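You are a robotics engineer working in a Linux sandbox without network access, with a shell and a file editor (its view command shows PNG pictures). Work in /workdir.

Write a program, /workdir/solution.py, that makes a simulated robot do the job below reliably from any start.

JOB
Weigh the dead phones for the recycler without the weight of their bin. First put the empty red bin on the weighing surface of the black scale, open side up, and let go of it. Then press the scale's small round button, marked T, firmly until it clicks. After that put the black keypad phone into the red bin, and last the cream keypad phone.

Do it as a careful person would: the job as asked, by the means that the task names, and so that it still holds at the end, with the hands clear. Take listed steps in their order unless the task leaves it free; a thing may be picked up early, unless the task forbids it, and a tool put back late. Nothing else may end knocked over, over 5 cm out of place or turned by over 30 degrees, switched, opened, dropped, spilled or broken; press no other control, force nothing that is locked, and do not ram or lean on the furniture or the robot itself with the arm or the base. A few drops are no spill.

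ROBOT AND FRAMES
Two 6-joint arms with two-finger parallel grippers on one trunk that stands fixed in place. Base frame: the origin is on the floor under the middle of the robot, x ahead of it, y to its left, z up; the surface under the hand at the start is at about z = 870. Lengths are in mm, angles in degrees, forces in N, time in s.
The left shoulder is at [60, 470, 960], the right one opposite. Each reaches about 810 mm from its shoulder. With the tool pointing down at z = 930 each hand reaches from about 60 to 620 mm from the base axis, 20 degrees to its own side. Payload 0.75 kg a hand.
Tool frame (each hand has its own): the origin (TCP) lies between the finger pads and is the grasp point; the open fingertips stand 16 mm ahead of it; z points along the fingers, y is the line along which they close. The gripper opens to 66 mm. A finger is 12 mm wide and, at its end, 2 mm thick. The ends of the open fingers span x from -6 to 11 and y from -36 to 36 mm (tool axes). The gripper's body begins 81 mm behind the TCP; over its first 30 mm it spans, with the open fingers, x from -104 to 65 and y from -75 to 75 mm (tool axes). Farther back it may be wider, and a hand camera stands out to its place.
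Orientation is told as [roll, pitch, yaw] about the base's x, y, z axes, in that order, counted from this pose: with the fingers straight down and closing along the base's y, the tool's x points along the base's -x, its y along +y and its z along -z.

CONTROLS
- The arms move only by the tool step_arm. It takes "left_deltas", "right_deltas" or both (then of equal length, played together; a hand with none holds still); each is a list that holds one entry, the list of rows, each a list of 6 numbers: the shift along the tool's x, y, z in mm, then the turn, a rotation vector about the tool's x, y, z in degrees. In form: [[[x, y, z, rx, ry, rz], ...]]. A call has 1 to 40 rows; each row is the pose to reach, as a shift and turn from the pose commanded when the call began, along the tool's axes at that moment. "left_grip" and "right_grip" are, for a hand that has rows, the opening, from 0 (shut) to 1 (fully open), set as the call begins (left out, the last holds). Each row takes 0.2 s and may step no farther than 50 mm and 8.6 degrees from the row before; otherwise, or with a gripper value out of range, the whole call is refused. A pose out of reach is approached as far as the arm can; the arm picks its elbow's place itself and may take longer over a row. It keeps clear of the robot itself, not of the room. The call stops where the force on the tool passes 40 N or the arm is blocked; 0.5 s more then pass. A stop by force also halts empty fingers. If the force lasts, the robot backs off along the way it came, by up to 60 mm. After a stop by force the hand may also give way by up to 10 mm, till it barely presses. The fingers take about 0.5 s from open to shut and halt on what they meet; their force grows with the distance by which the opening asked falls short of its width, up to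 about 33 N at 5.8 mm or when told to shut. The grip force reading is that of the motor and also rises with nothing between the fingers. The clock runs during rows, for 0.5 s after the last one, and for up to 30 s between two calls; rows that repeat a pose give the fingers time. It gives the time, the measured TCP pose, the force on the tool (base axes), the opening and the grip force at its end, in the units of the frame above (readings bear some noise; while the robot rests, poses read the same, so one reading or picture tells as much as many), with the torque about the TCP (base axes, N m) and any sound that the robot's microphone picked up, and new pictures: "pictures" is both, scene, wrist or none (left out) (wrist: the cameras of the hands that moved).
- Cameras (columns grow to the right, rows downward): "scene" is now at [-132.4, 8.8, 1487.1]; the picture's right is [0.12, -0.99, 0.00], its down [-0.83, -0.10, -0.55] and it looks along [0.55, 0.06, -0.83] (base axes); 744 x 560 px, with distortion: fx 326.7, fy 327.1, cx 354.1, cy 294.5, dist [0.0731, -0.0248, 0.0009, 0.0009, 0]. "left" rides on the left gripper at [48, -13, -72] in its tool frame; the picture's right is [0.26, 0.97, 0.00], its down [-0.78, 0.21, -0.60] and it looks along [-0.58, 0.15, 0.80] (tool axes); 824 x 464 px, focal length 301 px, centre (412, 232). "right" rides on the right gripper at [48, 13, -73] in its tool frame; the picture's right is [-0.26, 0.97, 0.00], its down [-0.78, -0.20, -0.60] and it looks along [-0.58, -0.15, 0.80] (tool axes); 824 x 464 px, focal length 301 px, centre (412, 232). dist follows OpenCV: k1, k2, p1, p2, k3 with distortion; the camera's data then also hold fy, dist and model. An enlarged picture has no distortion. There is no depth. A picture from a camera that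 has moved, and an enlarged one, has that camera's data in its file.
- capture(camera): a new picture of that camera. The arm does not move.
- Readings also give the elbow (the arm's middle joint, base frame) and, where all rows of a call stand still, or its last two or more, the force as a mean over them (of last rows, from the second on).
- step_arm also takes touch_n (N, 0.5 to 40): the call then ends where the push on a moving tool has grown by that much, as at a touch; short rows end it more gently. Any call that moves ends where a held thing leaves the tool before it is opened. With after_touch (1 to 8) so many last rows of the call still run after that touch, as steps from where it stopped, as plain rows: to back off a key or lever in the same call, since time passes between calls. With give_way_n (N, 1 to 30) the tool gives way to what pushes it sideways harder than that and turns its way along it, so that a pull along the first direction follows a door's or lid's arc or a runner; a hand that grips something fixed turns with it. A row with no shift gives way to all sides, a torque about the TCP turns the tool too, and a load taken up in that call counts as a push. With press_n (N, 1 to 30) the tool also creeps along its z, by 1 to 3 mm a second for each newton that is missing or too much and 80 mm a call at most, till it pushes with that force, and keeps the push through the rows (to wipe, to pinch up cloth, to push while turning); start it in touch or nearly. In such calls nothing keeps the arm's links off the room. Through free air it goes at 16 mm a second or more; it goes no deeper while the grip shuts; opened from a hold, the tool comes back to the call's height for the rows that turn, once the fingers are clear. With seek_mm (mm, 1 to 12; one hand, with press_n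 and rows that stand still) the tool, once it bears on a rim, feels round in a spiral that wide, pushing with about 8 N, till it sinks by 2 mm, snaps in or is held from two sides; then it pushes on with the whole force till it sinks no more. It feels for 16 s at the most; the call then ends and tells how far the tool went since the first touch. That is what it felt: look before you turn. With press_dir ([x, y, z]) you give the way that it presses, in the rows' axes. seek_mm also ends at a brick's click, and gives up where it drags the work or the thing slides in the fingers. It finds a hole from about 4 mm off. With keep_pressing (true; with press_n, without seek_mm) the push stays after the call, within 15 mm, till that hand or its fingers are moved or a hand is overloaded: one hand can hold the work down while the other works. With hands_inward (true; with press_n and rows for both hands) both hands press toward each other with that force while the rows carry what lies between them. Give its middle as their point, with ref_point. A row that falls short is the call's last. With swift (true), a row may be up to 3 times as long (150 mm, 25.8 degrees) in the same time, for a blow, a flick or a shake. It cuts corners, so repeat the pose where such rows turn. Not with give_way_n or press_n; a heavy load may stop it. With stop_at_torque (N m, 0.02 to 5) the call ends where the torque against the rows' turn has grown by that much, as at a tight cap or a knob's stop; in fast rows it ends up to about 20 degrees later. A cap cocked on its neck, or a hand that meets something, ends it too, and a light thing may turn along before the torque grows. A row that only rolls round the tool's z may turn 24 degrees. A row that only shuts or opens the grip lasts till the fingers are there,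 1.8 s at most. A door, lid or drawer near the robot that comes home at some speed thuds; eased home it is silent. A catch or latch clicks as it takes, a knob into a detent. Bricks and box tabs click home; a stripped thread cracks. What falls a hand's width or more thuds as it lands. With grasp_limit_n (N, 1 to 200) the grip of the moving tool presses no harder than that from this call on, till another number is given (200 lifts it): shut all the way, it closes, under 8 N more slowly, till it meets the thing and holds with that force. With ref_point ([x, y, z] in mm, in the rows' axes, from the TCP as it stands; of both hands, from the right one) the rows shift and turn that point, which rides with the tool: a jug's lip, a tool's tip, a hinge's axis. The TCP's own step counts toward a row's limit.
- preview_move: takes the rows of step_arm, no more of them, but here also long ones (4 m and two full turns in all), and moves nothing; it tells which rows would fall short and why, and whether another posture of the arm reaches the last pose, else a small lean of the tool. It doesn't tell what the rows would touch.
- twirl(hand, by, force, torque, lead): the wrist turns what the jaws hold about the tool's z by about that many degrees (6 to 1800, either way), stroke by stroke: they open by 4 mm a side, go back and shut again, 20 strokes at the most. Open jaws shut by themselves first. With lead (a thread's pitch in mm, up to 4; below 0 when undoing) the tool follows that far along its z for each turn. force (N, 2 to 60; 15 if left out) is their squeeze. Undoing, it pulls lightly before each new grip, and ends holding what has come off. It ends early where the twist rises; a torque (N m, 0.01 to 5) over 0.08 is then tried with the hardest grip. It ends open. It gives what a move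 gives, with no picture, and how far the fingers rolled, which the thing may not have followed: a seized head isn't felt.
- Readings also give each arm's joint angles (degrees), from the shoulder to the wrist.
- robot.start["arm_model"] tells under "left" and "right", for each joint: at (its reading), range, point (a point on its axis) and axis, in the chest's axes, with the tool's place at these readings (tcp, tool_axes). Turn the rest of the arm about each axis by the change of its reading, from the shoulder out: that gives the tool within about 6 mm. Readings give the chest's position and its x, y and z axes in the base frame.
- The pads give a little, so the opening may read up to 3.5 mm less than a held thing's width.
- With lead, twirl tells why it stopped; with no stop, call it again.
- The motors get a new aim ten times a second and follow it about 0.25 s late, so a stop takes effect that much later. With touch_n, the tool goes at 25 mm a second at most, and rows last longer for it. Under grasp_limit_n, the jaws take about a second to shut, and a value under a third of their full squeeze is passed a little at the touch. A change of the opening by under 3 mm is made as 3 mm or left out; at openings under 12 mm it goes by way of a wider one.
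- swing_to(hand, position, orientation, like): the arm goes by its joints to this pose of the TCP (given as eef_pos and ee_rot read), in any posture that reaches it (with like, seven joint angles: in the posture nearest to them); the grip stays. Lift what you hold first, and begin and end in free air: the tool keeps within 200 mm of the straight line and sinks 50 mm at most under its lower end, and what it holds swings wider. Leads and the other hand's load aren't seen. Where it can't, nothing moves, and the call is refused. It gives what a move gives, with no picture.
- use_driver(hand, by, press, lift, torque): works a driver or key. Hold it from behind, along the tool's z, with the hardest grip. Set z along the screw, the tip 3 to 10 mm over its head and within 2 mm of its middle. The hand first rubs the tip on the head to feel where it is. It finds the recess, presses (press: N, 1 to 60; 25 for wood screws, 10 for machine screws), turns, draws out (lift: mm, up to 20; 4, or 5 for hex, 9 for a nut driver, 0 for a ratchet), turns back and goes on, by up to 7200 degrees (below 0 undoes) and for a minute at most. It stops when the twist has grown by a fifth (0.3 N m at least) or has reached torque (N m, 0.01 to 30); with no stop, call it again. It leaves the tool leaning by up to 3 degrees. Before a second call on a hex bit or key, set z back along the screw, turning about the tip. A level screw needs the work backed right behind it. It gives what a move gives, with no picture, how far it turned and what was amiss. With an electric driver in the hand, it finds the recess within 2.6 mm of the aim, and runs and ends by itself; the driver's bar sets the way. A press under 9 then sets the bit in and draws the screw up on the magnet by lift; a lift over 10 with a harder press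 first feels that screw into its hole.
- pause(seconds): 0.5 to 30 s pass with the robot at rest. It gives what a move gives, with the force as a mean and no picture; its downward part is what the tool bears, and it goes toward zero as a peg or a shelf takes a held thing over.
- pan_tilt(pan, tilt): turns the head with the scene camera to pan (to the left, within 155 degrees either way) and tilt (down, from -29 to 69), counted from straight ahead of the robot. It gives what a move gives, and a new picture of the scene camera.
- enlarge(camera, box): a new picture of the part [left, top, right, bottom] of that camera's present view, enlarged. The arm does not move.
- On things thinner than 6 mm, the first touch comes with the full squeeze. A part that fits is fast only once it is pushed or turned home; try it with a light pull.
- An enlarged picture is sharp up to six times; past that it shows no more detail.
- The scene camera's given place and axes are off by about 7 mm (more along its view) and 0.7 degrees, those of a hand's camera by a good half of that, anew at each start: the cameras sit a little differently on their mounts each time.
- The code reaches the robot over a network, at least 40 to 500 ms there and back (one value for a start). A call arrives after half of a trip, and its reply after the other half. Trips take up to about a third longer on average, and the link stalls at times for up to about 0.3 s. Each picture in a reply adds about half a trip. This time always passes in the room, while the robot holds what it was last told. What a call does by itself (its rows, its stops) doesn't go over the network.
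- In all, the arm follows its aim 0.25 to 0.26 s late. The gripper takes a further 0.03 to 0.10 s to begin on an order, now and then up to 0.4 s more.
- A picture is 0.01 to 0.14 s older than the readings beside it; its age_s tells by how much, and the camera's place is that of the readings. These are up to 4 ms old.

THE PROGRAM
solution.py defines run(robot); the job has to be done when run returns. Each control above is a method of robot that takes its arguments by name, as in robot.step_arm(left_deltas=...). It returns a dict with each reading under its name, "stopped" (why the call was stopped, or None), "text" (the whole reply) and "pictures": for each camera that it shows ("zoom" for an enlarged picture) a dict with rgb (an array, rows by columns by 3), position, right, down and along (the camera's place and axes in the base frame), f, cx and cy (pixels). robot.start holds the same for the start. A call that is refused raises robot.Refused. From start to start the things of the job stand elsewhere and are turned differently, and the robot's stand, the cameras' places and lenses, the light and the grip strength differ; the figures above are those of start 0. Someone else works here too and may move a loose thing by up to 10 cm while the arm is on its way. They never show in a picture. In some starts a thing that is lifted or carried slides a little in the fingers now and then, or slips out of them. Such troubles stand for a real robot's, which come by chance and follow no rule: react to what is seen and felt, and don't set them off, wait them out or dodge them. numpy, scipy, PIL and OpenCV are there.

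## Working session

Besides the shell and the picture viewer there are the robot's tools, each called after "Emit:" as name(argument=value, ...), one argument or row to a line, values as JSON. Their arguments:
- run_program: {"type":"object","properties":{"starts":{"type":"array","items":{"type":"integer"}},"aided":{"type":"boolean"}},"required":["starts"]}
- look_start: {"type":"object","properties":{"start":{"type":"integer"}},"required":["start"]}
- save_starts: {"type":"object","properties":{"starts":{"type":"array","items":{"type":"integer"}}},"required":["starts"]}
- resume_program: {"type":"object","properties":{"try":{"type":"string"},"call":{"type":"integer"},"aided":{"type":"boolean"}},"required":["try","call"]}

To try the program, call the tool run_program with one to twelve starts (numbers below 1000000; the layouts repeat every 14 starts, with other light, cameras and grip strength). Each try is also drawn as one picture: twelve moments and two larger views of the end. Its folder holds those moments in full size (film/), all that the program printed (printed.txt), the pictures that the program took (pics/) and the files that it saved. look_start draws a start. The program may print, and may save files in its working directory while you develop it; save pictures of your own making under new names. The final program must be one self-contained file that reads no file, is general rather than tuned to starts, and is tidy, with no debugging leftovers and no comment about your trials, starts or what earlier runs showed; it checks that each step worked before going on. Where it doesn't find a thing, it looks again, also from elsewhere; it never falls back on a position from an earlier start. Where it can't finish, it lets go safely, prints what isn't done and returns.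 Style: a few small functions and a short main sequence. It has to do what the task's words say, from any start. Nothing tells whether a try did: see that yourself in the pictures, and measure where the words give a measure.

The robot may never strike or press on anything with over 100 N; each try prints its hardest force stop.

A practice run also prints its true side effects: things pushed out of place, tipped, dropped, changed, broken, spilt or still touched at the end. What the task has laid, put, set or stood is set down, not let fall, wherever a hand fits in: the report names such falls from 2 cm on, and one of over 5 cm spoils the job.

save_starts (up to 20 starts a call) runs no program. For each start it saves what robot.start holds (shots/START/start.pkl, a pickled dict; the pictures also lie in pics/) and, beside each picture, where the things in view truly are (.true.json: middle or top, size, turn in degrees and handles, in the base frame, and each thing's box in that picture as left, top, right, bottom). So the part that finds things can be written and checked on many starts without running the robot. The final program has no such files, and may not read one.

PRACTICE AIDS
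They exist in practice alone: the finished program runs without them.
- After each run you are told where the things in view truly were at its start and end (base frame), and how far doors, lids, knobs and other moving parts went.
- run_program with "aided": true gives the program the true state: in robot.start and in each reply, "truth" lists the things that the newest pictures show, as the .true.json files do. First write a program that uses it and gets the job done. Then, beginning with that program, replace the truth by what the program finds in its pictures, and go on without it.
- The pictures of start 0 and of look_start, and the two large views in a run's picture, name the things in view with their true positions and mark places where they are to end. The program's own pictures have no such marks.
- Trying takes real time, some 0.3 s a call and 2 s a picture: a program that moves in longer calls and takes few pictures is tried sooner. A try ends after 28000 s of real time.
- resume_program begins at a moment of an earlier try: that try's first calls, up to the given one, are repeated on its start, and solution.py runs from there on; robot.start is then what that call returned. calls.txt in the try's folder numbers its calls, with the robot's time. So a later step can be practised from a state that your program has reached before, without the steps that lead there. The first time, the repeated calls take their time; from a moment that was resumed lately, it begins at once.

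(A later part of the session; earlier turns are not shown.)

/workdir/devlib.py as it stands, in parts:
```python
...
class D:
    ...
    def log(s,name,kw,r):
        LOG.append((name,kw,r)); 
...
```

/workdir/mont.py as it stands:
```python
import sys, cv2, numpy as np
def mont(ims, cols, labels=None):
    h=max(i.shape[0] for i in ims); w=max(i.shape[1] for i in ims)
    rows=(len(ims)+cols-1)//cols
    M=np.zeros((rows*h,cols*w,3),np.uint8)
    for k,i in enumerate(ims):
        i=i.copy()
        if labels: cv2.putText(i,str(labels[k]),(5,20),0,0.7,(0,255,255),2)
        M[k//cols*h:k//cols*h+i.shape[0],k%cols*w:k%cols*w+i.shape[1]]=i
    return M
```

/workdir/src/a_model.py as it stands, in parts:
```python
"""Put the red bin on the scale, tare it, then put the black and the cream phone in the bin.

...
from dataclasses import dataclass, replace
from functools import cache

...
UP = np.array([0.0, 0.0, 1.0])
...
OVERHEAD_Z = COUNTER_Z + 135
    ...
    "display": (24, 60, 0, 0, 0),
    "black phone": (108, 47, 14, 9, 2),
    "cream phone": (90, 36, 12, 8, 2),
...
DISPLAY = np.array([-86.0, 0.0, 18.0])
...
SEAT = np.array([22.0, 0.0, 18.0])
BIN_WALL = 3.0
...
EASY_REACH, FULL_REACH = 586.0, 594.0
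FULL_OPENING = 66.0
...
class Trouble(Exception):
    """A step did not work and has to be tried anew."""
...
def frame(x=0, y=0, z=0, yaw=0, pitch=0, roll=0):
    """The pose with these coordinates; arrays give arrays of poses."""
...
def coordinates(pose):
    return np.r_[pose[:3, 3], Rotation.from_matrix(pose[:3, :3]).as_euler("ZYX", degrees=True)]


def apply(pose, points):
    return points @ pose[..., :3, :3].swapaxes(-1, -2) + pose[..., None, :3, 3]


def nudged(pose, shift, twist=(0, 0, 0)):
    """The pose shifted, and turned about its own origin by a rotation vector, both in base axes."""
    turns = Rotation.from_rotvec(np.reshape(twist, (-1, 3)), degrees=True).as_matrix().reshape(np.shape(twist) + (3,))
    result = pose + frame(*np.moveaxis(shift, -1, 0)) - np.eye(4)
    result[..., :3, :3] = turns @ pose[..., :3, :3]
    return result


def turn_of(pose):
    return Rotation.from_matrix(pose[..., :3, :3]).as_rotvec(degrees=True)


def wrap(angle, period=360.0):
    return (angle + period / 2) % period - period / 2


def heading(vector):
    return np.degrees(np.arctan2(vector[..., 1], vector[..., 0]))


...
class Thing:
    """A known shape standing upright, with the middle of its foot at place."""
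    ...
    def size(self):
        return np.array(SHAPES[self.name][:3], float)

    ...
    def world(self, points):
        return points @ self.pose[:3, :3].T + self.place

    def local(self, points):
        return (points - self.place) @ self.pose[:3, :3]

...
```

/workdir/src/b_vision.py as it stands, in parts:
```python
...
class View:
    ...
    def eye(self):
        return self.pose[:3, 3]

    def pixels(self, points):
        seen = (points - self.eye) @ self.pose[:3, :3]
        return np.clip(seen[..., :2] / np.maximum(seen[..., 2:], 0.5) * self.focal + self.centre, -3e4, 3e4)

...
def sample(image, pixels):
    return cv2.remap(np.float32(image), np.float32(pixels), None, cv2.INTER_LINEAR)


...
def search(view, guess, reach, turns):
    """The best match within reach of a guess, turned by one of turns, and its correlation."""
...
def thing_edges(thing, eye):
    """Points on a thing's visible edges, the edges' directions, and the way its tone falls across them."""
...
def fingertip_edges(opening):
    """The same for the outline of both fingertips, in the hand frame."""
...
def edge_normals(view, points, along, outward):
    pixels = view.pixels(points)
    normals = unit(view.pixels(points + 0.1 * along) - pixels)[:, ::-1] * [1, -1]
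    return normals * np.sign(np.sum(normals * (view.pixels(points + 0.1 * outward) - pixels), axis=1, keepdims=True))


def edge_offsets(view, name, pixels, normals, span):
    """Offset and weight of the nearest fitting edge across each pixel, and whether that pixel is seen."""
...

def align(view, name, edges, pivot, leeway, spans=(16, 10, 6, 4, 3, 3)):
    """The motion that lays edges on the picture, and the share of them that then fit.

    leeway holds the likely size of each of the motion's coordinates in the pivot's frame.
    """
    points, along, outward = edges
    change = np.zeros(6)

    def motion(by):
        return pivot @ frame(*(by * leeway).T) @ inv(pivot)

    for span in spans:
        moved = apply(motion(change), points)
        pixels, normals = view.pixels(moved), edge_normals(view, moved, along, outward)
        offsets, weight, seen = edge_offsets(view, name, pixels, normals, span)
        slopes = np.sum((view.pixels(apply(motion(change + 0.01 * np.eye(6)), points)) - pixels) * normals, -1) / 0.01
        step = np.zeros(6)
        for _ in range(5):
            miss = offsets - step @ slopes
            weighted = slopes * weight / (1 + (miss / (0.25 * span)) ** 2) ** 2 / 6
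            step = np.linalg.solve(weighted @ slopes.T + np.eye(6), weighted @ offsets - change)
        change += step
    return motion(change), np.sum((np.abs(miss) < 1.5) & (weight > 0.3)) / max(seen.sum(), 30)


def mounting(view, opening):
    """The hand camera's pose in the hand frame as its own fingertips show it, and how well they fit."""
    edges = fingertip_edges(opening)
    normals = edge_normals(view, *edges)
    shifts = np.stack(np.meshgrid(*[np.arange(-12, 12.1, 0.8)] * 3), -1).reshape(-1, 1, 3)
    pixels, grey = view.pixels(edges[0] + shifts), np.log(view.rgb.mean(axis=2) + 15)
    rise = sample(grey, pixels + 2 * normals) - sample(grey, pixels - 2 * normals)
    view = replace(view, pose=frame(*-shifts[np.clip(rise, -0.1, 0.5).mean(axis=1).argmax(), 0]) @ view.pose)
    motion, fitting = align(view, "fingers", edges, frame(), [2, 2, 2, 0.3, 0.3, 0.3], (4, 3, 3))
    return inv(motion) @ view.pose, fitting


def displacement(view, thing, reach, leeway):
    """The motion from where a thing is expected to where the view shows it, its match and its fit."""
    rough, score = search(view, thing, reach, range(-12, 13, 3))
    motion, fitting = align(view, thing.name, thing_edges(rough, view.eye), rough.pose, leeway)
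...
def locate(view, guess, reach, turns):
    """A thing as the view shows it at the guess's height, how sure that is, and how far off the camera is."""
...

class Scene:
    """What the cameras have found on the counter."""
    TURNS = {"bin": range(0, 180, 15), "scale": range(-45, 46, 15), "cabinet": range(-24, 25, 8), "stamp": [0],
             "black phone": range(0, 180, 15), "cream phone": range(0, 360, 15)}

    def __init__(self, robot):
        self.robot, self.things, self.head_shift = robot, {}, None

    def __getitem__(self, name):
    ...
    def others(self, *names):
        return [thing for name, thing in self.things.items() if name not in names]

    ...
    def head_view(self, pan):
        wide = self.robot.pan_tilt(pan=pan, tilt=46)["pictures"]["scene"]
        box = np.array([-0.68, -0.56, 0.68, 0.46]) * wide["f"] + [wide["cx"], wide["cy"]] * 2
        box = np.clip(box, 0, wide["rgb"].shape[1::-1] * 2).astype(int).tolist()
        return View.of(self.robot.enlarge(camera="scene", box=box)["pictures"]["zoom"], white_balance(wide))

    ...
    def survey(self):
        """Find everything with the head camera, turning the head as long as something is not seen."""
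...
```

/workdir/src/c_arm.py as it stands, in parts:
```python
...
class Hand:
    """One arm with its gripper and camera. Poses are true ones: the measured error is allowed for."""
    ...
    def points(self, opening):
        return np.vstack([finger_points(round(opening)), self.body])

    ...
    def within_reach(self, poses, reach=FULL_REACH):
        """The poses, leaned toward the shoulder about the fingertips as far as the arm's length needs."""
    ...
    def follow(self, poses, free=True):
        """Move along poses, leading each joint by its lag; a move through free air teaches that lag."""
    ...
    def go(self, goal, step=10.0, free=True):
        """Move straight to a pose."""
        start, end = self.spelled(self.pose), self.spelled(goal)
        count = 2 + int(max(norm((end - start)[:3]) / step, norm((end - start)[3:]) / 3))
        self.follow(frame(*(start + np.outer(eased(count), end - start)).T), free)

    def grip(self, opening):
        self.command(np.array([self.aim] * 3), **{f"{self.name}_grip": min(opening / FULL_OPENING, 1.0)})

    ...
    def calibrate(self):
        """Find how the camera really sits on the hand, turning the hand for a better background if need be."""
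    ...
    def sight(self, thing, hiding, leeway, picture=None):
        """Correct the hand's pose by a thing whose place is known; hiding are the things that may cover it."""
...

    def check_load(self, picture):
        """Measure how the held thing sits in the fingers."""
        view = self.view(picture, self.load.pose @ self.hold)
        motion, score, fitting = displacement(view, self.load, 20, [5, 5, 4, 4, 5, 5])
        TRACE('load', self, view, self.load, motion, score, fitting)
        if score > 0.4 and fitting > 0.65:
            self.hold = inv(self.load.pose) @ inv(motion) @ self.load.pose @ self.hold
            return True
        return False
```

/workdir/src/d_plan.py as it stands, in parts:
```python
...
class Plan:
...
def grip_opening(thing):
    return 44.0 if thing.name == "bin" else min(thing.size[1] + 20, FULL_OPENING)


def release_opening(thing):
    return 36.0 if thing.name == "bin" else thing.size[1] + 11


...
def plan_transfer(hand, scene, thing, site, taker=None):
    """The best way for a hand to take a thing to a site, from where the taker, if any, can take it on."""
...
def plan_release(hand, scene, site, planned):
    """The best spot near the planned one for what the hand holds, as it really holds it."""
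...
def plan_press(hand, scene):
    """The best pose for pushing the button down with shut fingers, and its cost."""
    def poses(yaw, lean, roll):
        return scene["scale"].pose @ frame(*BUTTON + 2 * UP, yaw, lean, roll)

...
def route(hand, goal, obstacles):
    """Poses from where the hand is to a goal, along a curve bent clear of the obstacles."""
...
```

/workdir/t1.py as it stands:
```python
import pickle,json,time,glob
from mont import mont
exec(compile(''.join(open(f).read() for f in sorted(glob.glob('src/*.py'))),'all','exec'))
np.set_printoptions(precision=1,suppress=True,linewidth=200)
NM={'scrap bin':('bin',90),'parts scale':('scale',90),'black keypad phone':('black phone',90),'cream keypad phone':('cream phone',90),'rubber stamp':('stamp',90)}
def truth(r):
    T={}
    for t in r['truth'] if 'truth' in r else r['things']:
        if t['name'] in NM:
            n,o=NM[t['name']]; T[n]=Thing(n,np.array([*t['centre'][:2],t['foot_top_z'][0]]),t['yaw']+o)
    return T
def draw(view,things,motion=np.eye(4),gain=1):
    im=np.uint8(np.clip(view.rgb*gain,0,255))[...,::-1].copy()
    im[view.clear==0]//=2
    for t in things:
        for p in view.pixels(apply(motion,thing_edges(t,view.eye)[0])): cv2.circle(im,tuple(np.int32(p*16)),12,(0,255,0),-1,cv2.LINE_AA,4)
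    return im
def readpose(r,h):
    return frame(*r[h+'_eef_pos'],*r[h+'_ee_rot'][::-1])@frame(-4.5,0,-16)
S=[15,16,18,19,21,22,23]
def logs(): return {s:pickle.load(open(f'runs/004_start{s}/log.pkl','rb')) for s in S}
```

```bash
cd /workdir; cat > src/e_steps.py <<'EOF'
# ---------------------------------------------------------------- the steps

def raised(pose, height):
    return nudged(pose, (height - pose[2, 3]) * UP)


def overhead(hand, scene, pose):
    """The pose lifted above what stands on the counter, and drawn back from the cabinet."""
    pose = raised(pose, max(OVERHEAD_Z, pose[2, 3]))
    gap = scene["cabinet"].gap(apply(hand.within_reach(pose, EASY_REACH), hand.points(FULL_OPENING))).min()
    return hand.within_reach(nudged(pose, min(gap - 35, 0) * scene["cabinet"].pose[:3, 0]), EASY_REACH)


def travel(hand, scene, goal):
    hand.follow(route(hand, goal, scene.others(hand.load and hand.load.name) + [scene.counter]))


def park(hand, scene):
    hand.go(overhead(hand, scene, hand.pose))
    travel(hand, scene, hand.home)


def approach(hand, scene, thing, pose, hiding):
    """Bring the fingertips to a pose at a thing, looking at it twice on the way down."""
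    travel(hand, scene, overhead(hand, scene, pose))
    hand.sight(thing, hiding, 40)
    hand.go(raised(pose, thing.place[2] + thing.size[2] + 22))
    hand.sight(thing, hiding, 14)
    hand.go(raised(pose, thing.place[2] + thing.size[2] + 12))
    hand.go(pose, 6, free=False)


def pick(hand, scene, thing, hold):
    hand.grip(grip_opening(thing))
    approach(hand, scene, thing, thing.pose @ hold, [] if thing.name == "bin" else scene.others(thing.name, "cabinet"))
    hand.grip(0)
    hand.load, hand.hold = thing, inv(thing.pose) @ hand.pose
    hand.go(nudged(hand.pose, 30 * UP), 5)
    if not hand.holding() or not hand.check_load(hand.picture()):
        raise Trouble(f"the {thing.name} does not sit well in the fingers")
    hand.go(overhead(hand, scene, hand.pose))


def set_down(hand, scene, site, planned):
    """Carry the load to a site, lower it near the planned spot and let go."""
    travel(hand, scene, overhead(hand, scene, planned @ hand.hold))
    picture = hand.picture()
    hand.check_load(picture)
    if site.name == "bin":
        hand.sight(site, [], 40, picture)
    spot = plan_release(hand, scene, site, planned)
    hand.go(hand.within_reach(raised(spot @ hand.hold, OVERHEAD_Z - 10), EASY_REACH))
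    picture = hand.picture()
    hand.check_load(picture)
    if site.name == "bin":
        hand.sight(site, [], 14, picture)
    hand.go(nudged(spot @ hand.hold, -2 * UP), 6, free=False)
    hand.grip(release_opening(hand.load))
    scene.things[hand.load.name] = replace(hand.load, place=np.r_[spot[:2, 3], floor_of(site)], yaw=heading(spot[:, 0]))
    hand.load = None
    hand.go(overhead(hand, scene, hand.pose), 6)


def floor_of(site):
    return site.place[2] + {"scale": SEAT[2], "bin": BIN_WALL, "counter": 0}[site.name]


def transfer(scene, thing, plan):
    TRACE('plan', thing.name, plan)
    pick(plan.hand, scene, thing, plan.hold)
    set_down(plan.hand, scene, plan.site, plan.spot)


def best_plan(hands, scene, thing, site, taker=None):
    near = [hand for hand in hands if norm(thing.place - hand.shoulder) < 800]
    return min((plan_transfer(hand, scene, thing, site, taker) for hand in near), key=lambda plan: plan.cost)


def bin_seated(scene):
    offset = scene["scale"].local(scene["bin"].place) - SEAT
    return -8 < offset[0] < 18 and abs(offset[1]) < 18 and abs(wrap(scene["bin"].yaw - scene["scale"].yaw, 180)) < 8


def place_bin(hands, scene):
    if not bin_seated(scene):
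        plan = best_plan(hands, scene, scene["bin"], scene["scale"])
        transfer(scene, scene["bin"], plan)
        park(plan.hand, scene)
        scene.survey()
        TRACE('seat', scene["scale"].local(scene["bin"].place) - SEAT, scene["bin"].yaw - scene["scale"].yaw)
    if not bin_seated(scene):
        raise Trouble("the bin does not stand squarely on the scale")


def press_tare(hands, scene):
    pose, _, hand = min(((*plan_press(hand, scene), hand) for hand in hands), key=lambda plan: plan[1])
    display = Thing("display", scene["scale"].world(DISPLAY), scene["scale"].yaw)
    hand.grip(0)
    approach(hand, scene, display, pose, [scene["bin"]])
    for depth in range(8, 49, 8):
        hand.follow(nudged(pose, -depth * UP)[None], free=False)
        if "click" in hand.reading["text"]:
            break
    else:
        raise Trouble("the button did not click")
    hand.follow(nudged(pose, 10 * UP)[None], free=False)
    park(hand, scene)


def stow(hands, scene, name):
    for limit in (90, 120, 200):
        plan = best_plan(hands, scene, scene[name], scene["bin"])
        if plan.cost > limit:
            taker = min(hands, key=lambda hand: norm(scene["bin"].place - hand.shoulder))
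            plan = best_plan(hands, scene, scene[name], scene.counter, taker)
        transfer(scene, scene[name], plan)
        if plan.site.name == "bin":
            view = plan.hand.view(plan.hand.picture(), plan.hand.pose)
            thing, certainty, _ = locate(view, scene[name], 30, range(-30, 31, 10))
            TRACE('stowed', view, thing, certainty, scene[name])
            park(plan.hand, scene)
            return
        park(plan.hand, scene)
        scene.survey()


def recover(hand, scene):
    """Put back what the hand still holds, and park it."""
    if hand.load and hand.holding():
        set_down(hand, scene, scene.counter, hand.load.pose)
    elif hand.load:
        hand.grip(release_opening(hand.load))
        hand.load = None
    if norm((hand.pose - hand.home)[:3, 3]) > 50:
        park(hand, scene)


def attempt(step, hands, scene):
    for _ in range(4):
        try:
            for hand in hands:
                recover(hand, scene)
            scene.survey()
            step(hands, scene)
            return True
        except Trouble as trouble:
            print(f"Trying again: {type(trouble).__name__} {trouble}")
    return False


def run(robot):
    scene, hands = Scene(robot), [Hand(robot, "left"), Hand(robot, "right")]
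    for hand in hands:
        hand.calibrate()
    steps = {"put the bin on the scale": place_bin, "press the tare button": press_tare,
             "put the black phone in the bin": partial(stow, name="black phone"),
             "put the cream phone in the bin": partial(stow, name="cream phone")}
    for index, step in enumerate(steps.values()):
        if not attempt(step, hands, scene):
            print("Not done:", "; ".join(list(steps)[index:]))
            return
EOF
sed -i 's/from functools import cache/from functools import cache, partial/' src/a_model.py
python - <<'EOF'
import re
p='/workdir/src/c_arm.py'; s=open(p).read()
s=s.replace('''    def check_load(self, picture):''','''    def holding(self):
        return self.load.name == "bin" or abs(self.opening - self.load.size[1]) < 9

    def check_load(self, picture):''')
open(p,'w').write(s)
EOF
cat > dev.py <<'EOF'


# ---------------------------------------------------------------- dev hooks
import pickle as _pickle, time as _time, traceback as _tb
_LOG, _OUT, _N = [], open("log.txt", "w"), [0]
np.set_printoptions(precision=1, suppress=True, linewidth=200)
def _say(*a):
    print(_N[0], *a, file=_OUT, flush=True)
def _draw(view, thing, motion, tag):
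    im = np.uint8(np.clip(view.rgb * 1.2, 0, 255))[..., ::-1].copy()
    im[view.clear == 0] //= 2
    e = thing_edges(thing, view.eye)[0]
    for pts, col in ((e, (255, 128, 0)), (apply(motion, e), (0, 255, 0))):
        for p in view.pixels(pts):
            cv2.circle(im, tuple(int(v) for v in p * 16), 12, col, -1, cv2.LINE_AA, 4)
    cv2.imwrite(f"o{_N[0]:03d}_{tag}.jpg", im)
def TRACE(kind, *a):
    if kind in ("sight", "load"):
        hand, view, thing, motion, score, fitting = a
        d = coordinates(inv(thing.pose) @ motion @ thing.pose)
        _say(kind, hand.name, thing.name, "moved", d, f"score {score:.2f} fit {fitting:.2f}", "prior", hand.shift, hand.twist)
        _draw(view, thing, motion, kind)
        _LOG.append((kind, dict(n=_N[0], hand=hand.name, thing=(thing.name, thing.place, thing.yaw), motion=motion, pose=hand.pose, read=hand.read_pose, mount=hand.mount, balance=hand.balance, hold=hand.hold, load=hand.load and (hand.load.name, hand.load.place, hand.load.yaw), opening=hand.opening), None))
    elif kind == "plan":
        p = a[1]
        _say("PLAN", a[0], p.hand.name, f"{p.cost:.0f} hold", coordinates(p.hold), p.site.name, coordinates(inv(p.site.pose) @ p.spot))
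    elif kind == "stowed":
        _say("stowed", a[1].name, a[1].place - a[3].place, f"{a[1].yaw - a[3].yaw:.1f} certainty {a[2]:.2f}")
        _draw(a[0], a[3], a[1].pose @ inv(a[3].pose), kind)
    else:
        _say(kind, *a)
class _Proxy:
    def __init__(s, robot):
        s.r, s.start, s.Refused = robot, robot.start, robot.Refused
    def __getattr__(s, name):
        def call(**kw):
            r = getattr(s.r, name)(**kw); _N[0] += 1
            _LOG.append((name, kw, {k: ({c: {q: w for q, w in p.items() if q != "rgb"} for c, p in v.items()} if k == "pictures" else v) for k, v in r.items()}))
            if name == "step_arm":
                h = "left" if "left_deltas" in kw else "right"
                extra = [l for l in r["text"].splitlines() if "sound" in l.lower() or "click" in l or "thud" in l]
                _say(h[0], len(kw[h + "_deltas"][0]), "t", r["time_s"], r[h + "_eef_pos"], "F", r[h + "_wrist_force"], "o", r[h + "_opening"], r["stopped"] or "", *extra)
            return r
        return call
_follow, _survey, _run = Hand.follow, Scene.survey, run
def _f(self, poses, free=True):
    _follow(self, poses, free)
    goal = self.within_reach(poses[-1])
    _say("   miss", (self.pose - goal)[:3, 3], turn_of(self.pose @ inv(goal)))
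def _s(self):
    try:
        _survey(self)
    finally:
        _say("SURVEY", {n[:5]: tuple(int(round(v)) for v in (*t.place, t.yaw)) for n, t in self.things.items()})
        _LOG.append(("survey", dict(n=_N[0], things={n: (t.place, t.yaw) for n, t in self.things.items()}), None))
Hand.follow, Scene.survey = _f, _s
def run(robot):
    try:
        _run(_Proxy(robot))
    except Exception:
        print(_tb.format_exc()[-900:])
    finally:
        _pickle.dump(_LOG, open("log.pkl", "wb"))
EOF
cat > build.py <<'EOF'
import glob,sys,re
s='\n'.join(open(f).read().rstrip('\n')+'\n\n' for f in sorted(glob.glob('/workdir/src/*.py'))).rstrip('\n')+'\n'
if 'final' in sys.argv: s=re.sub(r'(?m)^ *TRACE\(.*\n','',s)
else: s+=open('/workdir/dev.py').read()
open('/workdir/solution.py','w').write(s)
compile(s,'solution.py','exec')
print(len(s.splitlines()),'lines')
EOF
python build.py
```

```text
1045 lines
```

Emit:
run_program(
  starts=[2],
  aided=true,
)

```text
start 2: the program ran to its end; ended at 105 s after 48 calls; force stops 0; side effects: none; picture: runs/005_start2/film.png
truly, at the start (base frame, mm): scrap bin middle [432.0, 202.0, 915.0], turned -36.0 degrees; parts scale pan top [456.0, -31.0, 888.0], turned -88.0 degrees; parts scale tare button middle [354.0, -90.0, 889.0], slid to -0.0 (shut 0.0, open 2.0); black keypad phone middle [559.0, -184.0, 877.0], turned 34.0 degrees; cream keypad phone middle [401.0, -240.0, 876.0], turned 29.0 degrees; rubber stamp middle [287.0, -258.0, 909.0], turned 94.0 degrees; parts scale middle [438.0, -31.0, 879.0], turned -88.0 degrees
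truly, at the end (base frame, mm): scrap bin middle [467.0, 190.0, 915.0], turned -36.0 degrees; parts scale pan top [456.0, -31.0, 888.0], turned -88.0 degrees; parts scale tare button middle [354.0, -90.0, 889.0], slid to -0.0 (shut 0.0, open 2.0); black keypad phone middle [559.0, -184.0, 877.0], turned 34.0 degrees; cream keypad phone middle [401.0, -240.0, 876.0], turned 29.0 degrees; parts scale middle [438.0, -31.0, 879.0], turned -88.0 degrees; rubber stamp middle [287.0, -258.0, 909.0], turned 94.0 degrees; middle left parts cabinet drawer middle [724.0, 156.0, 1007.0], slid to 0.0 (shut 0.0, open 125.0); middle second parts cabinet drawer middle [728.0, 59.0, 1007.0], slid to 0.0 (shut 0.0, open 125.0); top left parts cabinet drawer middle [724.0, 156.0, 1104.0], slid to 0.0 (shut 0.0, open 125.0); top stock chest drawer middle [484.0, 1.0, 744.0], slid to 0.0 (shut 0.0, open 445.0); top second parts cabinet drawer middle [728.0, 59.0, 1104.0], slid to 0.0 (shut 0.0, open 125.0); bottom left parts cabinet drawer middle [724.0, 156.0, 910.0], slid to 0.0 (shut 0.0, open 125.0); bottom second parts cabinet drawer middle [728.0, 59.0, 910.0], slid to 0.0 (shut 0.0, open 125.0); middle third parts cabinet drawer middle [732.0, -38.0, 1007.0], slid to 0.0 (shut 0.0, open 125.0); top third parts cabinet drawer middle [732.0, -38.0, 1104.0], slid to 0.0 (shut 0.0, open 125.0)
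truly, parts that move: parts scale tare button slides from 0 (shut) to 2 (open) mm: -0 at the start, -0 to -0 on the way, -0 at the end; top stock chest drawer slides from 0 (shut) to 445 (open) mm: 0 at the start, 0 to 0 on the way, 0 at the end; middle left parts cabinet drawer slides from 0 (shut) to 125 (open) mm: 0 at the start, 0 to 0 on the way, 0 at the end; top left parts cabinet drawer slides from 0 (shut) to 125 (open) mm: 0 at the start, 0 to 0 on the way, 0 at the end; middle second parts cabinet drawer slides from 0 (shut) to 125 (open) mm: 0 at the start, 0 to 0 on the way, 0 at the end; bottom left parts cabinet drawer slides from 0 (shut) to 125 (open) mm: 0 at the start, 0 to 0 on the way, 0 at the end; top second parts cabinet drawer slides from 0 (shut) to 125 (open) mm: 0 at the start, 0 to 0 on the way, 0 at the end; bottom second parts cabinet drawer slides from 0 (shut) to 125 (open) mm: 0 at the start, 0 to 0 on the way, 0 at the end
Trying again: Lost bin
Trying again: Lost bin
Trying again: Lost bin
Trying again: Lost bin
Not done: put the bin on the scale; press the tare button; put the black phone in the bin; put the cream phone in the bin
```

```bash
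cd /workdir; ls runs/005_start2; cat runs/005_start2/log.txt | cut -c1-220 | head -50
```

```text
calls.txt
film
film.png
log.pkl
log.txt
o013_sight.jpg
o015_sight.jpg
o026_sight.jpg
o037_sight.jpg
o048_sight.jpg
pics
printed.txt
solution.py
1 l 19 t 4.4 [256.0, 440.9, 1084.4] F [9.5, -3.4, 8.0] o 65.9 
1    miss [-3.1  0.5  3.3] [-1.3 -1.5 -0.1]
3 r 17 t 9.0 [255.7, -440.7, 1082.8] F [10.3, 3.2, 8.5] o 65.9 
3    miss [-3.5 -0.4  1.7] [ 1.1 -0.9 -0.2]
10 SURVEY {'bin': (452, 197, 870, 54), 'scale': (459, -36, 870, 2), 'cabin': (777, -2, 870, 2), 'black': (583, -191, 870, 124), 'cream': (421, -245, 870, 118)}
10 PLAN bin left 8 hold [-72.    0.   50.  -90.  -20.5   0. ] scale [22.  0. 18.  0.  0.  0.]
11 l 3 t 26.0 [254.9, 441.3, 1083.8] F [9.5, -2.2, 9.0] o 44.0 
11 route [[0.  0.  0.  0.3 0.  0.  0.  0.7]] 4.843762213846207e-07 [0. 0.]
12 l 20 t 30.7 [406.8, 135.9, 1020.0] F [-10.8, 12.6, -6.2] o 44.0 
12    miss [-1.8 -4.  -1.6] [ 0.4  0.2 -0.1]
13 sight left bin moved [-9.6  4.3 -3.5  4.7  2.5  2.2] score 0.74 fit 0.70 prior [0. 0. 0.] [0. 0. 0.]
14 l 4 t 32.6 [411.5, 130.4, 998.7] F [2.0, -2.7, 6.2] o 44.0 
14    miss [-1.1 -3.4  0.4] [-0.3 -0.  -0.1]
15 sight left bin moved [-4.2  5.3  0.4  8.6 -0.5  0.1] score 0.78 fit 0.62 prior [-3.2  6.5  0.3] [ 0.9 -3.3 -4.6]
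16 l 4 t 34.4 [410.7, 131.8, 1015.2] F [-2.2, 2.5, -9.0] o 44.0 
16    miss [-1.   1.6 -6.1] [0.8 0.8 0.3]
16 route [[0.  0.  0.  0.3 0.  0.  0.  0.7]] 7.057451592180083e-06 [0. 0.]
17 l 20 t 39.1 [261.6, 436.3, 1080.7] F [9.0, -4.3, 4.4] o 44.0 
17    miss [-1.8  2.   0.3] [-0.8 -0.5 -0.2]
23 SURVEY {'bin': (488, 185, 870, 54), 'scale': (459, -36, 870, 2), 'cabin': (765, 8, 870, 2), 'black': (583, -191, 870, 124), 'cream': (421, -245, 870, 119)}
23 PLAN bin left 9 hold [-72.   -0.   50.  -90.  -22.7   0. ] scale [22. -0. 18. -0.  0.  0.]
24 l 3 t 52.4 [261.4, 436.4, 1080.7] F [8.8, -2.8, 4.6] o 44.0 
24 route [[0.  0.  0.  0.3 0.  0.  0.  0.7]] 5.298040395913007e-07 [0. 0.]
25 l 21 t 57.2 [445.9, 117.9, 1020.3] F [-13.9, 13.4, -5.5] o 44.0 
25    miss [-2.  -4.1 -0.9] [ 0.1 -0.2  0.1]
26 sight left bin moved [-15.8  38.8  -1.5   7.1   0.8   0.4] score 0.76 fit 0.54 prior [-3.2  6.5  0.3] [ 0.9 -3.3 -4.6]
27 l 2 t 58.7 [443.9, 116.6, 1019.9] F [-13.6, 14.4, -8.7] o 44.0 
27    miss [-2.1 -1.2 -1.3] [ 0.2  0.3 -0.3]
27 route [[0.  0.  0.  0.3 0.  0.  0.  0.7]] 9.206166553335263e-07 [0. 0.]
28 l 21 t 63.7 [263.5, 434.4, 1080.6] F [10.5, -3.5, 5.4] o 44.0 
28    miss [0.1 0.1 0.2] [-0.7 -0.5 -0.2]
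34 SURVEY {'bin': (488, 185, 870, 54), 'scale': (459, -36, 870, 2), 'cabin': (765, 8, 870, 2), 'black': (583, -191, 870, 124), 'cream': (421, -245, 870, 119)}
34 PLAN bin left 9 hold [-72.    0.   50.  -90.  -22.7   0. ] scale [22.  0. 18. -0.  0.  0.]
35 l 3 t 76.1 [263.0, 435.0, 1080.6] F [9.3, -1.4, 5.6] o 44.0 
35 route [[0.  0.  0.  0.3 0.  0.  0.  0.7]] 5.303656933030772e-07 [0. 0.]
36 l 21 t 81.0 [445.9, 119.9, 1020.5] F [-13.6, 13.5, -5.7] o 44.0 
36    miss [-1.8 -2.1 -0.7] [ 0.3 -0.   0.3]
37 sight left bin moved [-14.1  36.6  -2.    6.5   0.5   0.4] score 0.76 fit 0.54 prior [-3.2  6.5  0.3] [ 0.9 -3.3 -4.6]
38 l 2 t 82.4 [445.0, 119.0, 1020.8] F [-14.8, 15.1, -7.1] o 44.0 
38    miss [-1.  -0.9 -0.5] [ 0.2  0.2 -0.2]
38 route [[0.  0.  0.  0.3 0.  0.  0.  0.7]] 6.055113225692112e-07 [0. 0.]
39 l 21 t 87.3 [263.0, 435.3, 1081.1] F [10.7, -3.2, 6.3] o 44.0 
39    miss [-0.5  1.1  0.7] [-0.3 -0.1 -0.2]
45 SURVEY {'bin': (488, 185, 870, 54), 'scale': (459, -36, 870, 2), 'cabin': (765, 8, 870, 2), 'black': (583, -191, 870, 124), 'cream': (421, -245, 870, 119)}
45 PLAN bin left 9 hold [-72.    0.   50.  -90.  -22.7   0. ] scale [22.  0. 18.  0.  0.  0.]
46 l 3 t 99.8 [262.9, 435.3, 1081.1] F [10.3, -3.0, 6.4] o 44.0 
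46 route [[0.  0.  0.  0.3 0.  0.  0.  0.7]] 5.299824446911463e-07 [0. 0.]
47 l 21 t 104.7 [445.7, 118.4, 1019.1] F [-14.2, 13.3, -5.2] o 44.0 
47    miss [-2.  -3.6 -2.1] [ 0.1 -0.1  0. ]
48 sight left bin moved [-14.5  37.   -2.    6.9   0.5   0.4] score 0.76 fit 0.52 prior [-3.2  6.5  0.3] [ 0.9 -3.3 -4.6]
```

```bash
cd /workdir; cat > mm.py <<'EOF'
import sys,cv2
from mont import mont
fs=sys.argv[2:]; ims=[cv2.imread(f) for f in fs]
M=mont(ims,int(sys.argv[1]),[f.split('/')[1][4:]+'/'+f.split('/')[-1][:-4] if f.count('/')>1 else f for f in fs])
s=min(1,1700/M.shape[1]); cv2.imwrite('v/a.jpg',cv2.resize(M,None,fx=s,fy=s,interpolation=cv2.INTER_AREA))
EOF
python mm.py 2 runs/005_start2/o013* runs/005_start2/o015* runs/005_start2/o026* runs/005_start2/pics/002*png; ls runs/005_start2/pics
```

```text
000_left.json
000_left.png
000_right.json
000_right.png
000_scene.json
000_scene.png
002_left.json
002_left.png
005_right.json
005_right.png
006_scene.json
006_scene.png
007_zoom.json
007_zoom.png
008_scene.json
008_scene.png
009_zoom.json
009_zoom.png
010_scene.json
010_scene.png
011_zoom.json
011_zoom.png
015_left.json
015_left.png
018_left.json
018_left.png
022_scene.json
022_scene.png
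023_zoom.json
023_zoom.png
024_scene.json
024_scene.png
025_zoom.json
025_zoom.png
026_scene.json
026_scene.png
027_zoom.json
027_zoom.png
031_left.json
031_left.png
035_scene.json
035_scene.png
036_zoom.json
036_zoom.png
037_scene.json
037_scene.png
038_zoom.json
038_zoom.png
039_scene.json
039_scene.png
040_zoom.json
040_zoom.png
044_left.json
044_left.png
048_scene.json
048_scene.png
049_zoom.json
049_zoom.png
050_scene.json
050_scene.png
051_zoom.json
051_zoom.png
052_scene.json
052_scene.png
053_zoom.json
053_zoom.png
057_left.json
057_left.png
```

View /workdir/v/a.jpg

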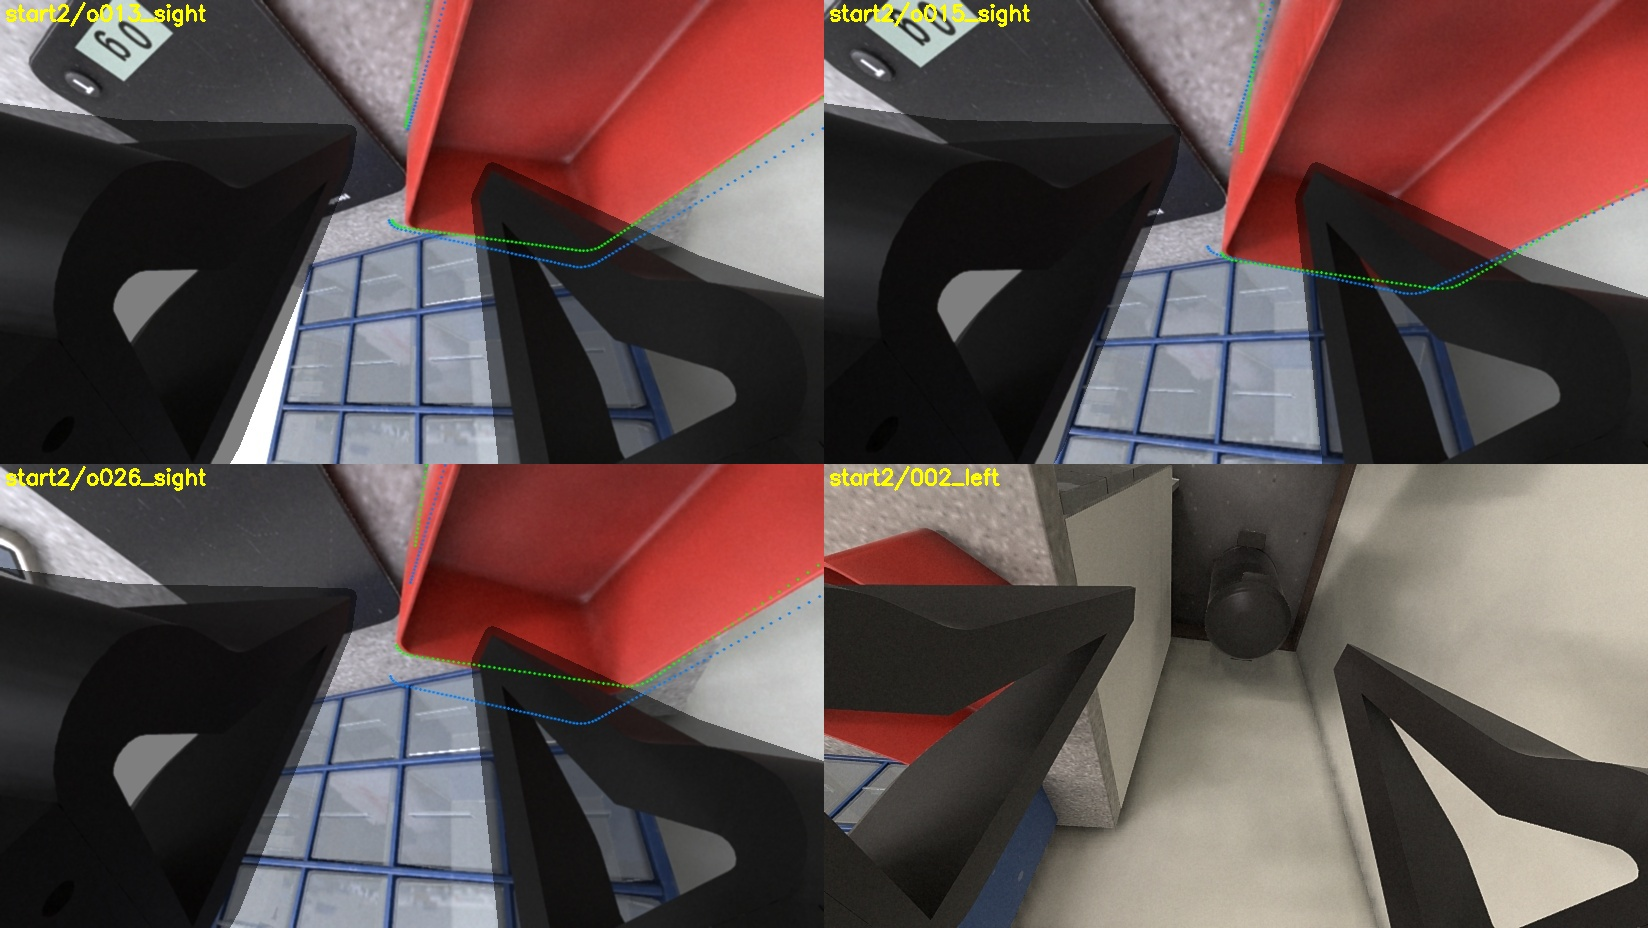

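```bash
cd /workdir; cat > t12.py <<'EOF'
from t1 import *
import sys
for f in sorted(glob.glob('runs/00[45]*/log.pkl')):
    L=pickle.load(open(f,'rb')); last={}; prev=None
    for name,kw,r in L:
        if not r or 'truth' not in r: continue
        for n,t in truth(r).items():
            if n in last and norm(last[n][0].place-t.place)>1.5:
                print(f[5:16],n,'t',last[n][1],'->',r['time_s'],(t.place-last[n][0].place)[:2],f'{t.yaw-last[n][0].yaw:.0f}','dist then',last[n][2],'now',[int(norm(np.array(r[h+'_eef_pos'])-t.place)) for h in('left','right')])
            last[n]=(t,r['time_s'],[int(norm(np.array(r[h+'_eef_pos'])-t.place)) for h in('left','right')])
EOF
python t12.py
```

```text
Traceback (most recent call last):
  File "/workdir/t12.py", line 10, in <module>
    last[n]=(t,r['time_s'],[int(norm(np.array(r[h+'_eef_pos'])-t.place)) for h in('left','right')])
               ~^^^^^^^^^^
KeyError: 'time_s'
```

View /workdir/runs/005_start2/pics/007_zoom.png

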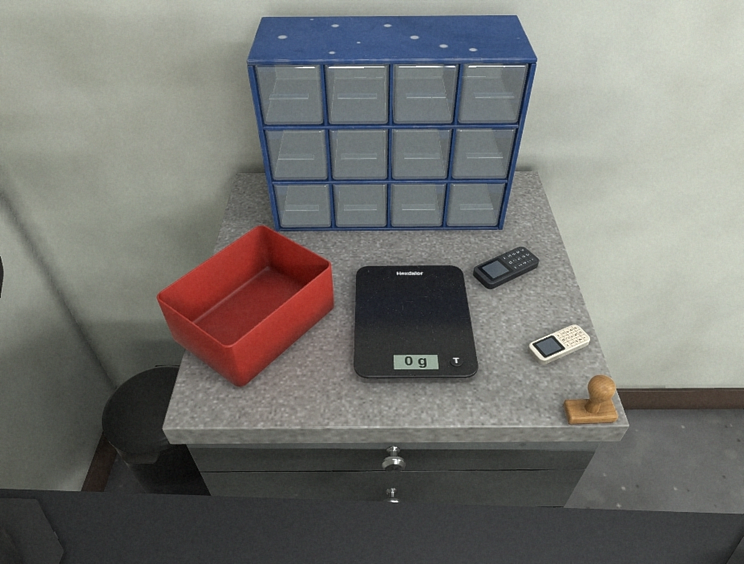

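```bash
cd /workdir; cat > t12.py <<'EOF'
from t1 import *
import sys
for f in sorted(glob.glob('runs/00[45]*/log.pkl')):
    L=pickle.load(open(f,'rb')); last={}; R={}
    for name,kw,r in L:
        if not r: continue
        R.update(r)
        if 'truth' not in r or 'left_eef_pos' not in R or 'right_eef_pos' not in R: continue
        for n,t in truth(r).items():
            d=[int(norm(np.array(R[h+'_eef_pos'])-t.place)) for h in('left','right')]
            if n in last and norm(last[n][0].place-t.place)>1.5:
                print(f[5:16],n,'t',last[n][1],'->',R['time_s'],(t.place-last[n][0].place)[:2],f'{t.yaw-last[n][0].yaw:.0f}','dist then',last[n][2],'now',d)
            last[n]=(t,R['time_s'],d)
EOF
python t12.py
cat >> t1.py <<'EOF'
def pic(path):
    j=json.load(open(path[:-4]+'.json')); j['rgb']=cv2.imread(path)[...,::-1].copy(); return j
EOF
cat runs/005_start2/pics/007_zoom.json; 
cat > t13.py <<'EOF'
from t1 import *
ims=[]
for k in (6,22):
    w=pic(f'runs/005_start2/pics/{k:03d}_scene.png'); z=pic(f'runs/005_start2/pics/{k+1:03d}_zoom.png')
    class F:
        def pan_tilt(s,**k): return {'pictures':{'scene':w}}
        def enlarge(s,**k): return {'pictures':{'zoom':z}}
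    sc=Scene(F()); sc.survey(); print(sc.head_shift,{n:(t.place,t.yaw) for n,t in sc.things.items()})
    v=sc.head_view(2); v=replace(v,pose=nudged(v.pose,sc.head_shift)); ims.append(draw(v,sc.others()))
cv2.imwrite('v/a.jpg',mont(ims,2))
EOF
python t13.py
```

```text
004_start15 bin t 13.8 -> 15.4 [-30.   6.] 1 dist then [189, 753] now [142, 750]
004_start15 bin t 15.4 -> 16.6 [-21.   5.] 0 dist then [142, 750] now [125, 748]
004_start18 cream phone t 36.2 -> 37.3 [ 43. -41.] 1 dist then [570, 91] now [615, 68]
004_start18 cream phone t 37.3 -> 38.1 [ 9. -9.] -1 dist then [615, 68] now [626, 88]
004_start19 black phone t 51.0 -> 52.0 [-4. 51.] 4 dist then [687, 86] now [642, 101]
004_start19 black phone t 52.0 -> 53.5 [-3. 37.] 1 dist then [642, 101] now [609, 98]
005_start2/ bin t 26.0 -> 30.7 [ 35. -12.] 0 dist then [366, 699] now [170, 698]
{"position": [-120.9, 3.0, 1501.7], "right": [0.0346, -0.9994, 0.0], "down": [-0.7199, -0.0249, -0.6936], "along": [0.6932, 0.024, -0.7203], "f": 562.2, "cx": 373.3, "cy": 309.7, "age_s": 0.121}[  9.8  -0.7 -10.6] {'bin': (array([452.2, 197.4, 870. ]), np.float64(53.846267923115)), 'scale': (array([459., -36., 870.]), np.float64(2.1371622592226007)), 'cabinet': (array([776.9,  -2. , 870. ]), np.float64(1.7467367819281456)), 'black phone': (array([ 582.6, -190.9,  870. ]), np.float64(123.91523207507392)), 'cream phone': (array([ 420.7, -245.4,  870. ]), np.float64(118.43907756578399))}
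[  9.9  -0.7 -10.7] {'bin': (array([488.2, 185.2, 870. ]), np.float64(53.666576809480766)), 'scale': (array([459.1, -35.9, 870. ]), np.float64(2.2046020817785004)), 'cabinet': (array([765.2,   7.7, 870. ]), np.float64(2.157949335465329)), 'black phone': (array([ 582.7, -190.8,  870. ]), np.float64(123.83568259573434)), 'cream phone': (array([ 420.8, -245.4,  870. ]), np.float64(118.42048407450578))}
```

View /workdir/v/a.jpg

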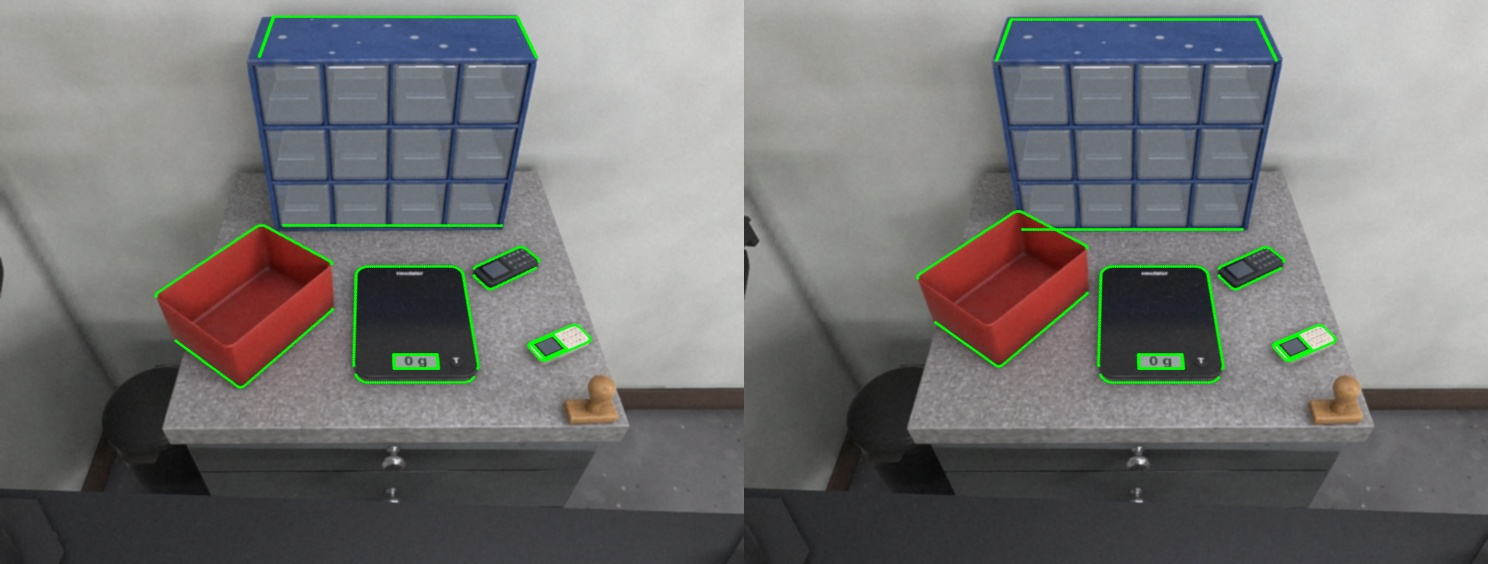

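```bash
cd /workdir; python - <<'EOF'
p='/workdir/src/b_vision.py'; s=open(p).read()
old=s[s.index('def align('):s.index('class Scene:')]
new='''def align(view, name, edges, pivot, leeway, spans=(16, 10, 6, 4, 3, 3)):
    """The motion that lays edges on the picture, and the share of them that then fit.

    edges gives them for a place of the eye; leeway holds the likely size of each of the motion's
    coordinates in the pivot's frame.
    """
    def motion(by):
        return pivot @ frame(*(by * leeway).T) @ inv(pivot)

    change = np.zeros(6)
    for span in spans:
        points, along, outward = edges(apply(inv(motion(change)), view.eye[None])[0])
        moved = apply(motion(change), points)
        pixels, normals = view.pixels(moved), edge_normals(view, moved, along, outward)
        offsets, weight, seen = edge_offsets(view, name, pixels, normals, span)
        slopes = np.sum((view.pixels(apply(motion(change + 0.01 * np.eye(6)), points)) - pixels) * normals, -1) / 0.01
        step = np.zeros(6)
        for _ in range(5):
            miss = offsets - step @ slopes
            weighted = slopes * weight / (1 + (miss / (0.25 * span)) ** 2) ** 2 / 6
            step = np.linalg.solve(weighted @ slopes.T + np.eye(6), weighted @ offsets - change)
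        change += step
    return motion(change), np.sum((np.abs(miss) < 1.5) & (weight > 0.3)) / max(seen.sum(), 30)


def mounting(view, opening):
    """The hand camera's pose in the hand frame as its own fingertips show it, and how well they fit."""
    edges = fingertip_edges(opening)
    normals = edge_normals(view, *edges)
    shifts = np.stack(np.meshgrid(*[np.arange(-12, 12.1, 0.8)] * 3), -1).reshape(-1, 1, 3)
    pixels, grey = view.pixels(edges[0] + shifts), np.log(view.rgb.mean(axis=2) + 15)
    rise = sample(grey, pixels + 2 * normals) - sample(grey, pixels - 2 * normals)
    view = replace(view, pose=frame(*-shifts[np.clip(rise, -0.1, 0.5).mean(axis=1).argmax(), 0]) @ view.pose)
    motion, fitting = align(view, "fingers", lambda eye: edges, frame(), [2, 2, 2, 0.3, 0.3, 0.3], (4, 3, 3))
    return inv(motion) @ view.pose, fitting


def displacement(view, thing, reach, leeway):
    """The motion from where a thing is expected to where the view shows it, its match and its fit."""
    rough, score = search(view, thing, reach, range(-12, 13, 3))
    motion, fitting = align(view, thing.name, partial(thing_edges, rough), rough.pose, leeway)
    return motion @ rough.pose @ inv(thing.pose), score, fitting


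def locate(view, guess, reach, turns):
    """A thing as the view shows it at the guess's height, how sure that is, and how far off the camera is."""
    thing, _ = search(view, guess, reach, turns)
    if thing.name == "stamp":
        thing, score = search(view, thing, 20, range(-12, 13, 4))
        return thing, 1.7 * score, np.zeros(3)
    motion, score, fitting = displacement(view, thing, 20, [8, 8, 15, 4, 1, 1])
    seen = coordinates(motion @ thing.pose)
    front = thing.world(np.array([-thing.size[0] / 2, 0, 0])) if thing.name == "cabinet" else thing.place
    front = apply(motion, front[None])[0]
    shift = (front - view.eye) * (guess.place[2] - front[2]) / (front[2] - view.eye[2])
    return replace(thing, place=np.r_[(seen[:3] + shift)[:2], guess.place[2]], yaw=seen[3]), score * fitting, shift


'''
s=s.replace(old,new); open(p,'w').write(s)
EOF
cat > t14.py <<'EOF'
from t1 import *
import sys
LG=logs()
data=[(s,LG[s][3][2]['pictures']['scene'],LG[s][4][2]['pictures']['zoom'],LG[s][4][2]['truth']) for s in S]
for k in (6,22):
    L=pickle.load(open('runs/005_start2/log.pkl','rb')); tr=[r for n,kw,r in L if n=='enlarge'][0 if k==6 else 3]['truth']
    data.append((2,pic(f'runs/005_start2/pics/{k:03d}_scene.png'),pic(f'runs/005_start2/pics/{k+1:03d}_zoom.png'),tr))
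for s,w,z,tr in data:
    class F:
        def pan_tilt(s,**k): return {'pictures':{'scene':w}}
        def enlarge(s,**k): return {'pictures':{'zoom':z}}
    sc=Scene(F()); sc.survey(); T=truth({'truth':tr})
    d=[t for t in tr if 'cabinet drawer' in t['name']]; c=np.mean([t['centre'] for t in d],0); c[2]=870
    v=sc.head_view(2); v=replace(v,pose=nudged(v.pose,sc.head_shift))
    mo,score,fit=displacement(v,sc['cabinet'],20,[8,8,15,4,1,1])
    print(s,len(d),'shift',sc.head_shift,'cab err',sc['scale'].local(sc['cabinet'].place)-T['scale'].local(c),'fit',coordinates(inv(sc['cabinet'].pose)@mo@sc['cabinet'].pose),f'{score:.2f} {fit:.2f}',(sc['scale'].place-T['scale'].place)[:2])
EOF
python t14.py; python -c "
import pickle
L=pickle.load(open('/workdir/runs/005_start2/log.pkl','rb')); tr=[r for n,kw,r in L if n=='enlarge'][0]['truth']
print([t for t in tr if 'cabinet' in t['name']][0])"
```

```text
numpy/_core/fromnumeric.py:3860: RuntimeWarning: Mean of empty slice.
  return _methods._mean(a, axis=axis, dtype=dtype,
numpy/_core/_methods.py:144: RuntimeWarning: invalid value encountered in scalar divide
  ret = ret.dtype.type(ret / rcount)
Traceback (most recent call last):
  File "/workdir/t14.py", line 13, in <module>
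    d=[t for t in tr if 'cabinet drawer' in t['name']]; c=np.mean([t['centre'] for t in d],0); c[2]=870
                                                                                               ~^^^
TypeError: 'numpy.float64' object does not support item assignment
Traceback (most recent call last):
  File "<string>", line 4, in <module>
    print([t for t in tr if 'cabinet' in t['name']][0])
          ~~~~~~~~~~~~~~~~~~~~~~~~~~~~~~~~~~~~~~~~~^^^
IndexError: list index out of range
```

```bash
cd /workdir; sed -i 's/from t1 import \*/from t9 import */; s/    d=\[t for t in tr.*/    c=layout(s%14)[0]["cabinet"].place; d=[]/' t14.py; python t14.py; python -c "
import json
for t in json.load(open('/workdir/shots/2/pics/000_scene.true.json'))['things']:
    if 'cabinet' in t['name']: print(t); break"
```

```text
Traceback (most recent call last):
  File "/workdir/t14.py", line 16, in <module>
    print(s,len(d),'shift',sc.head_shift,'cab err',sc['scale'].local(sc['cabinet'].place)-T['scale'].local(c),'fit',coordinates(inv(sc['cabinet'].pose)@mo@sc['cabinet'].pose),f'{score:.2f} {fit:.2f}',(sc['scale'].place-T['scale'].place)[:2])
                                                                                          ~^^^^^^^^^
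KeyError: 'scale'
```

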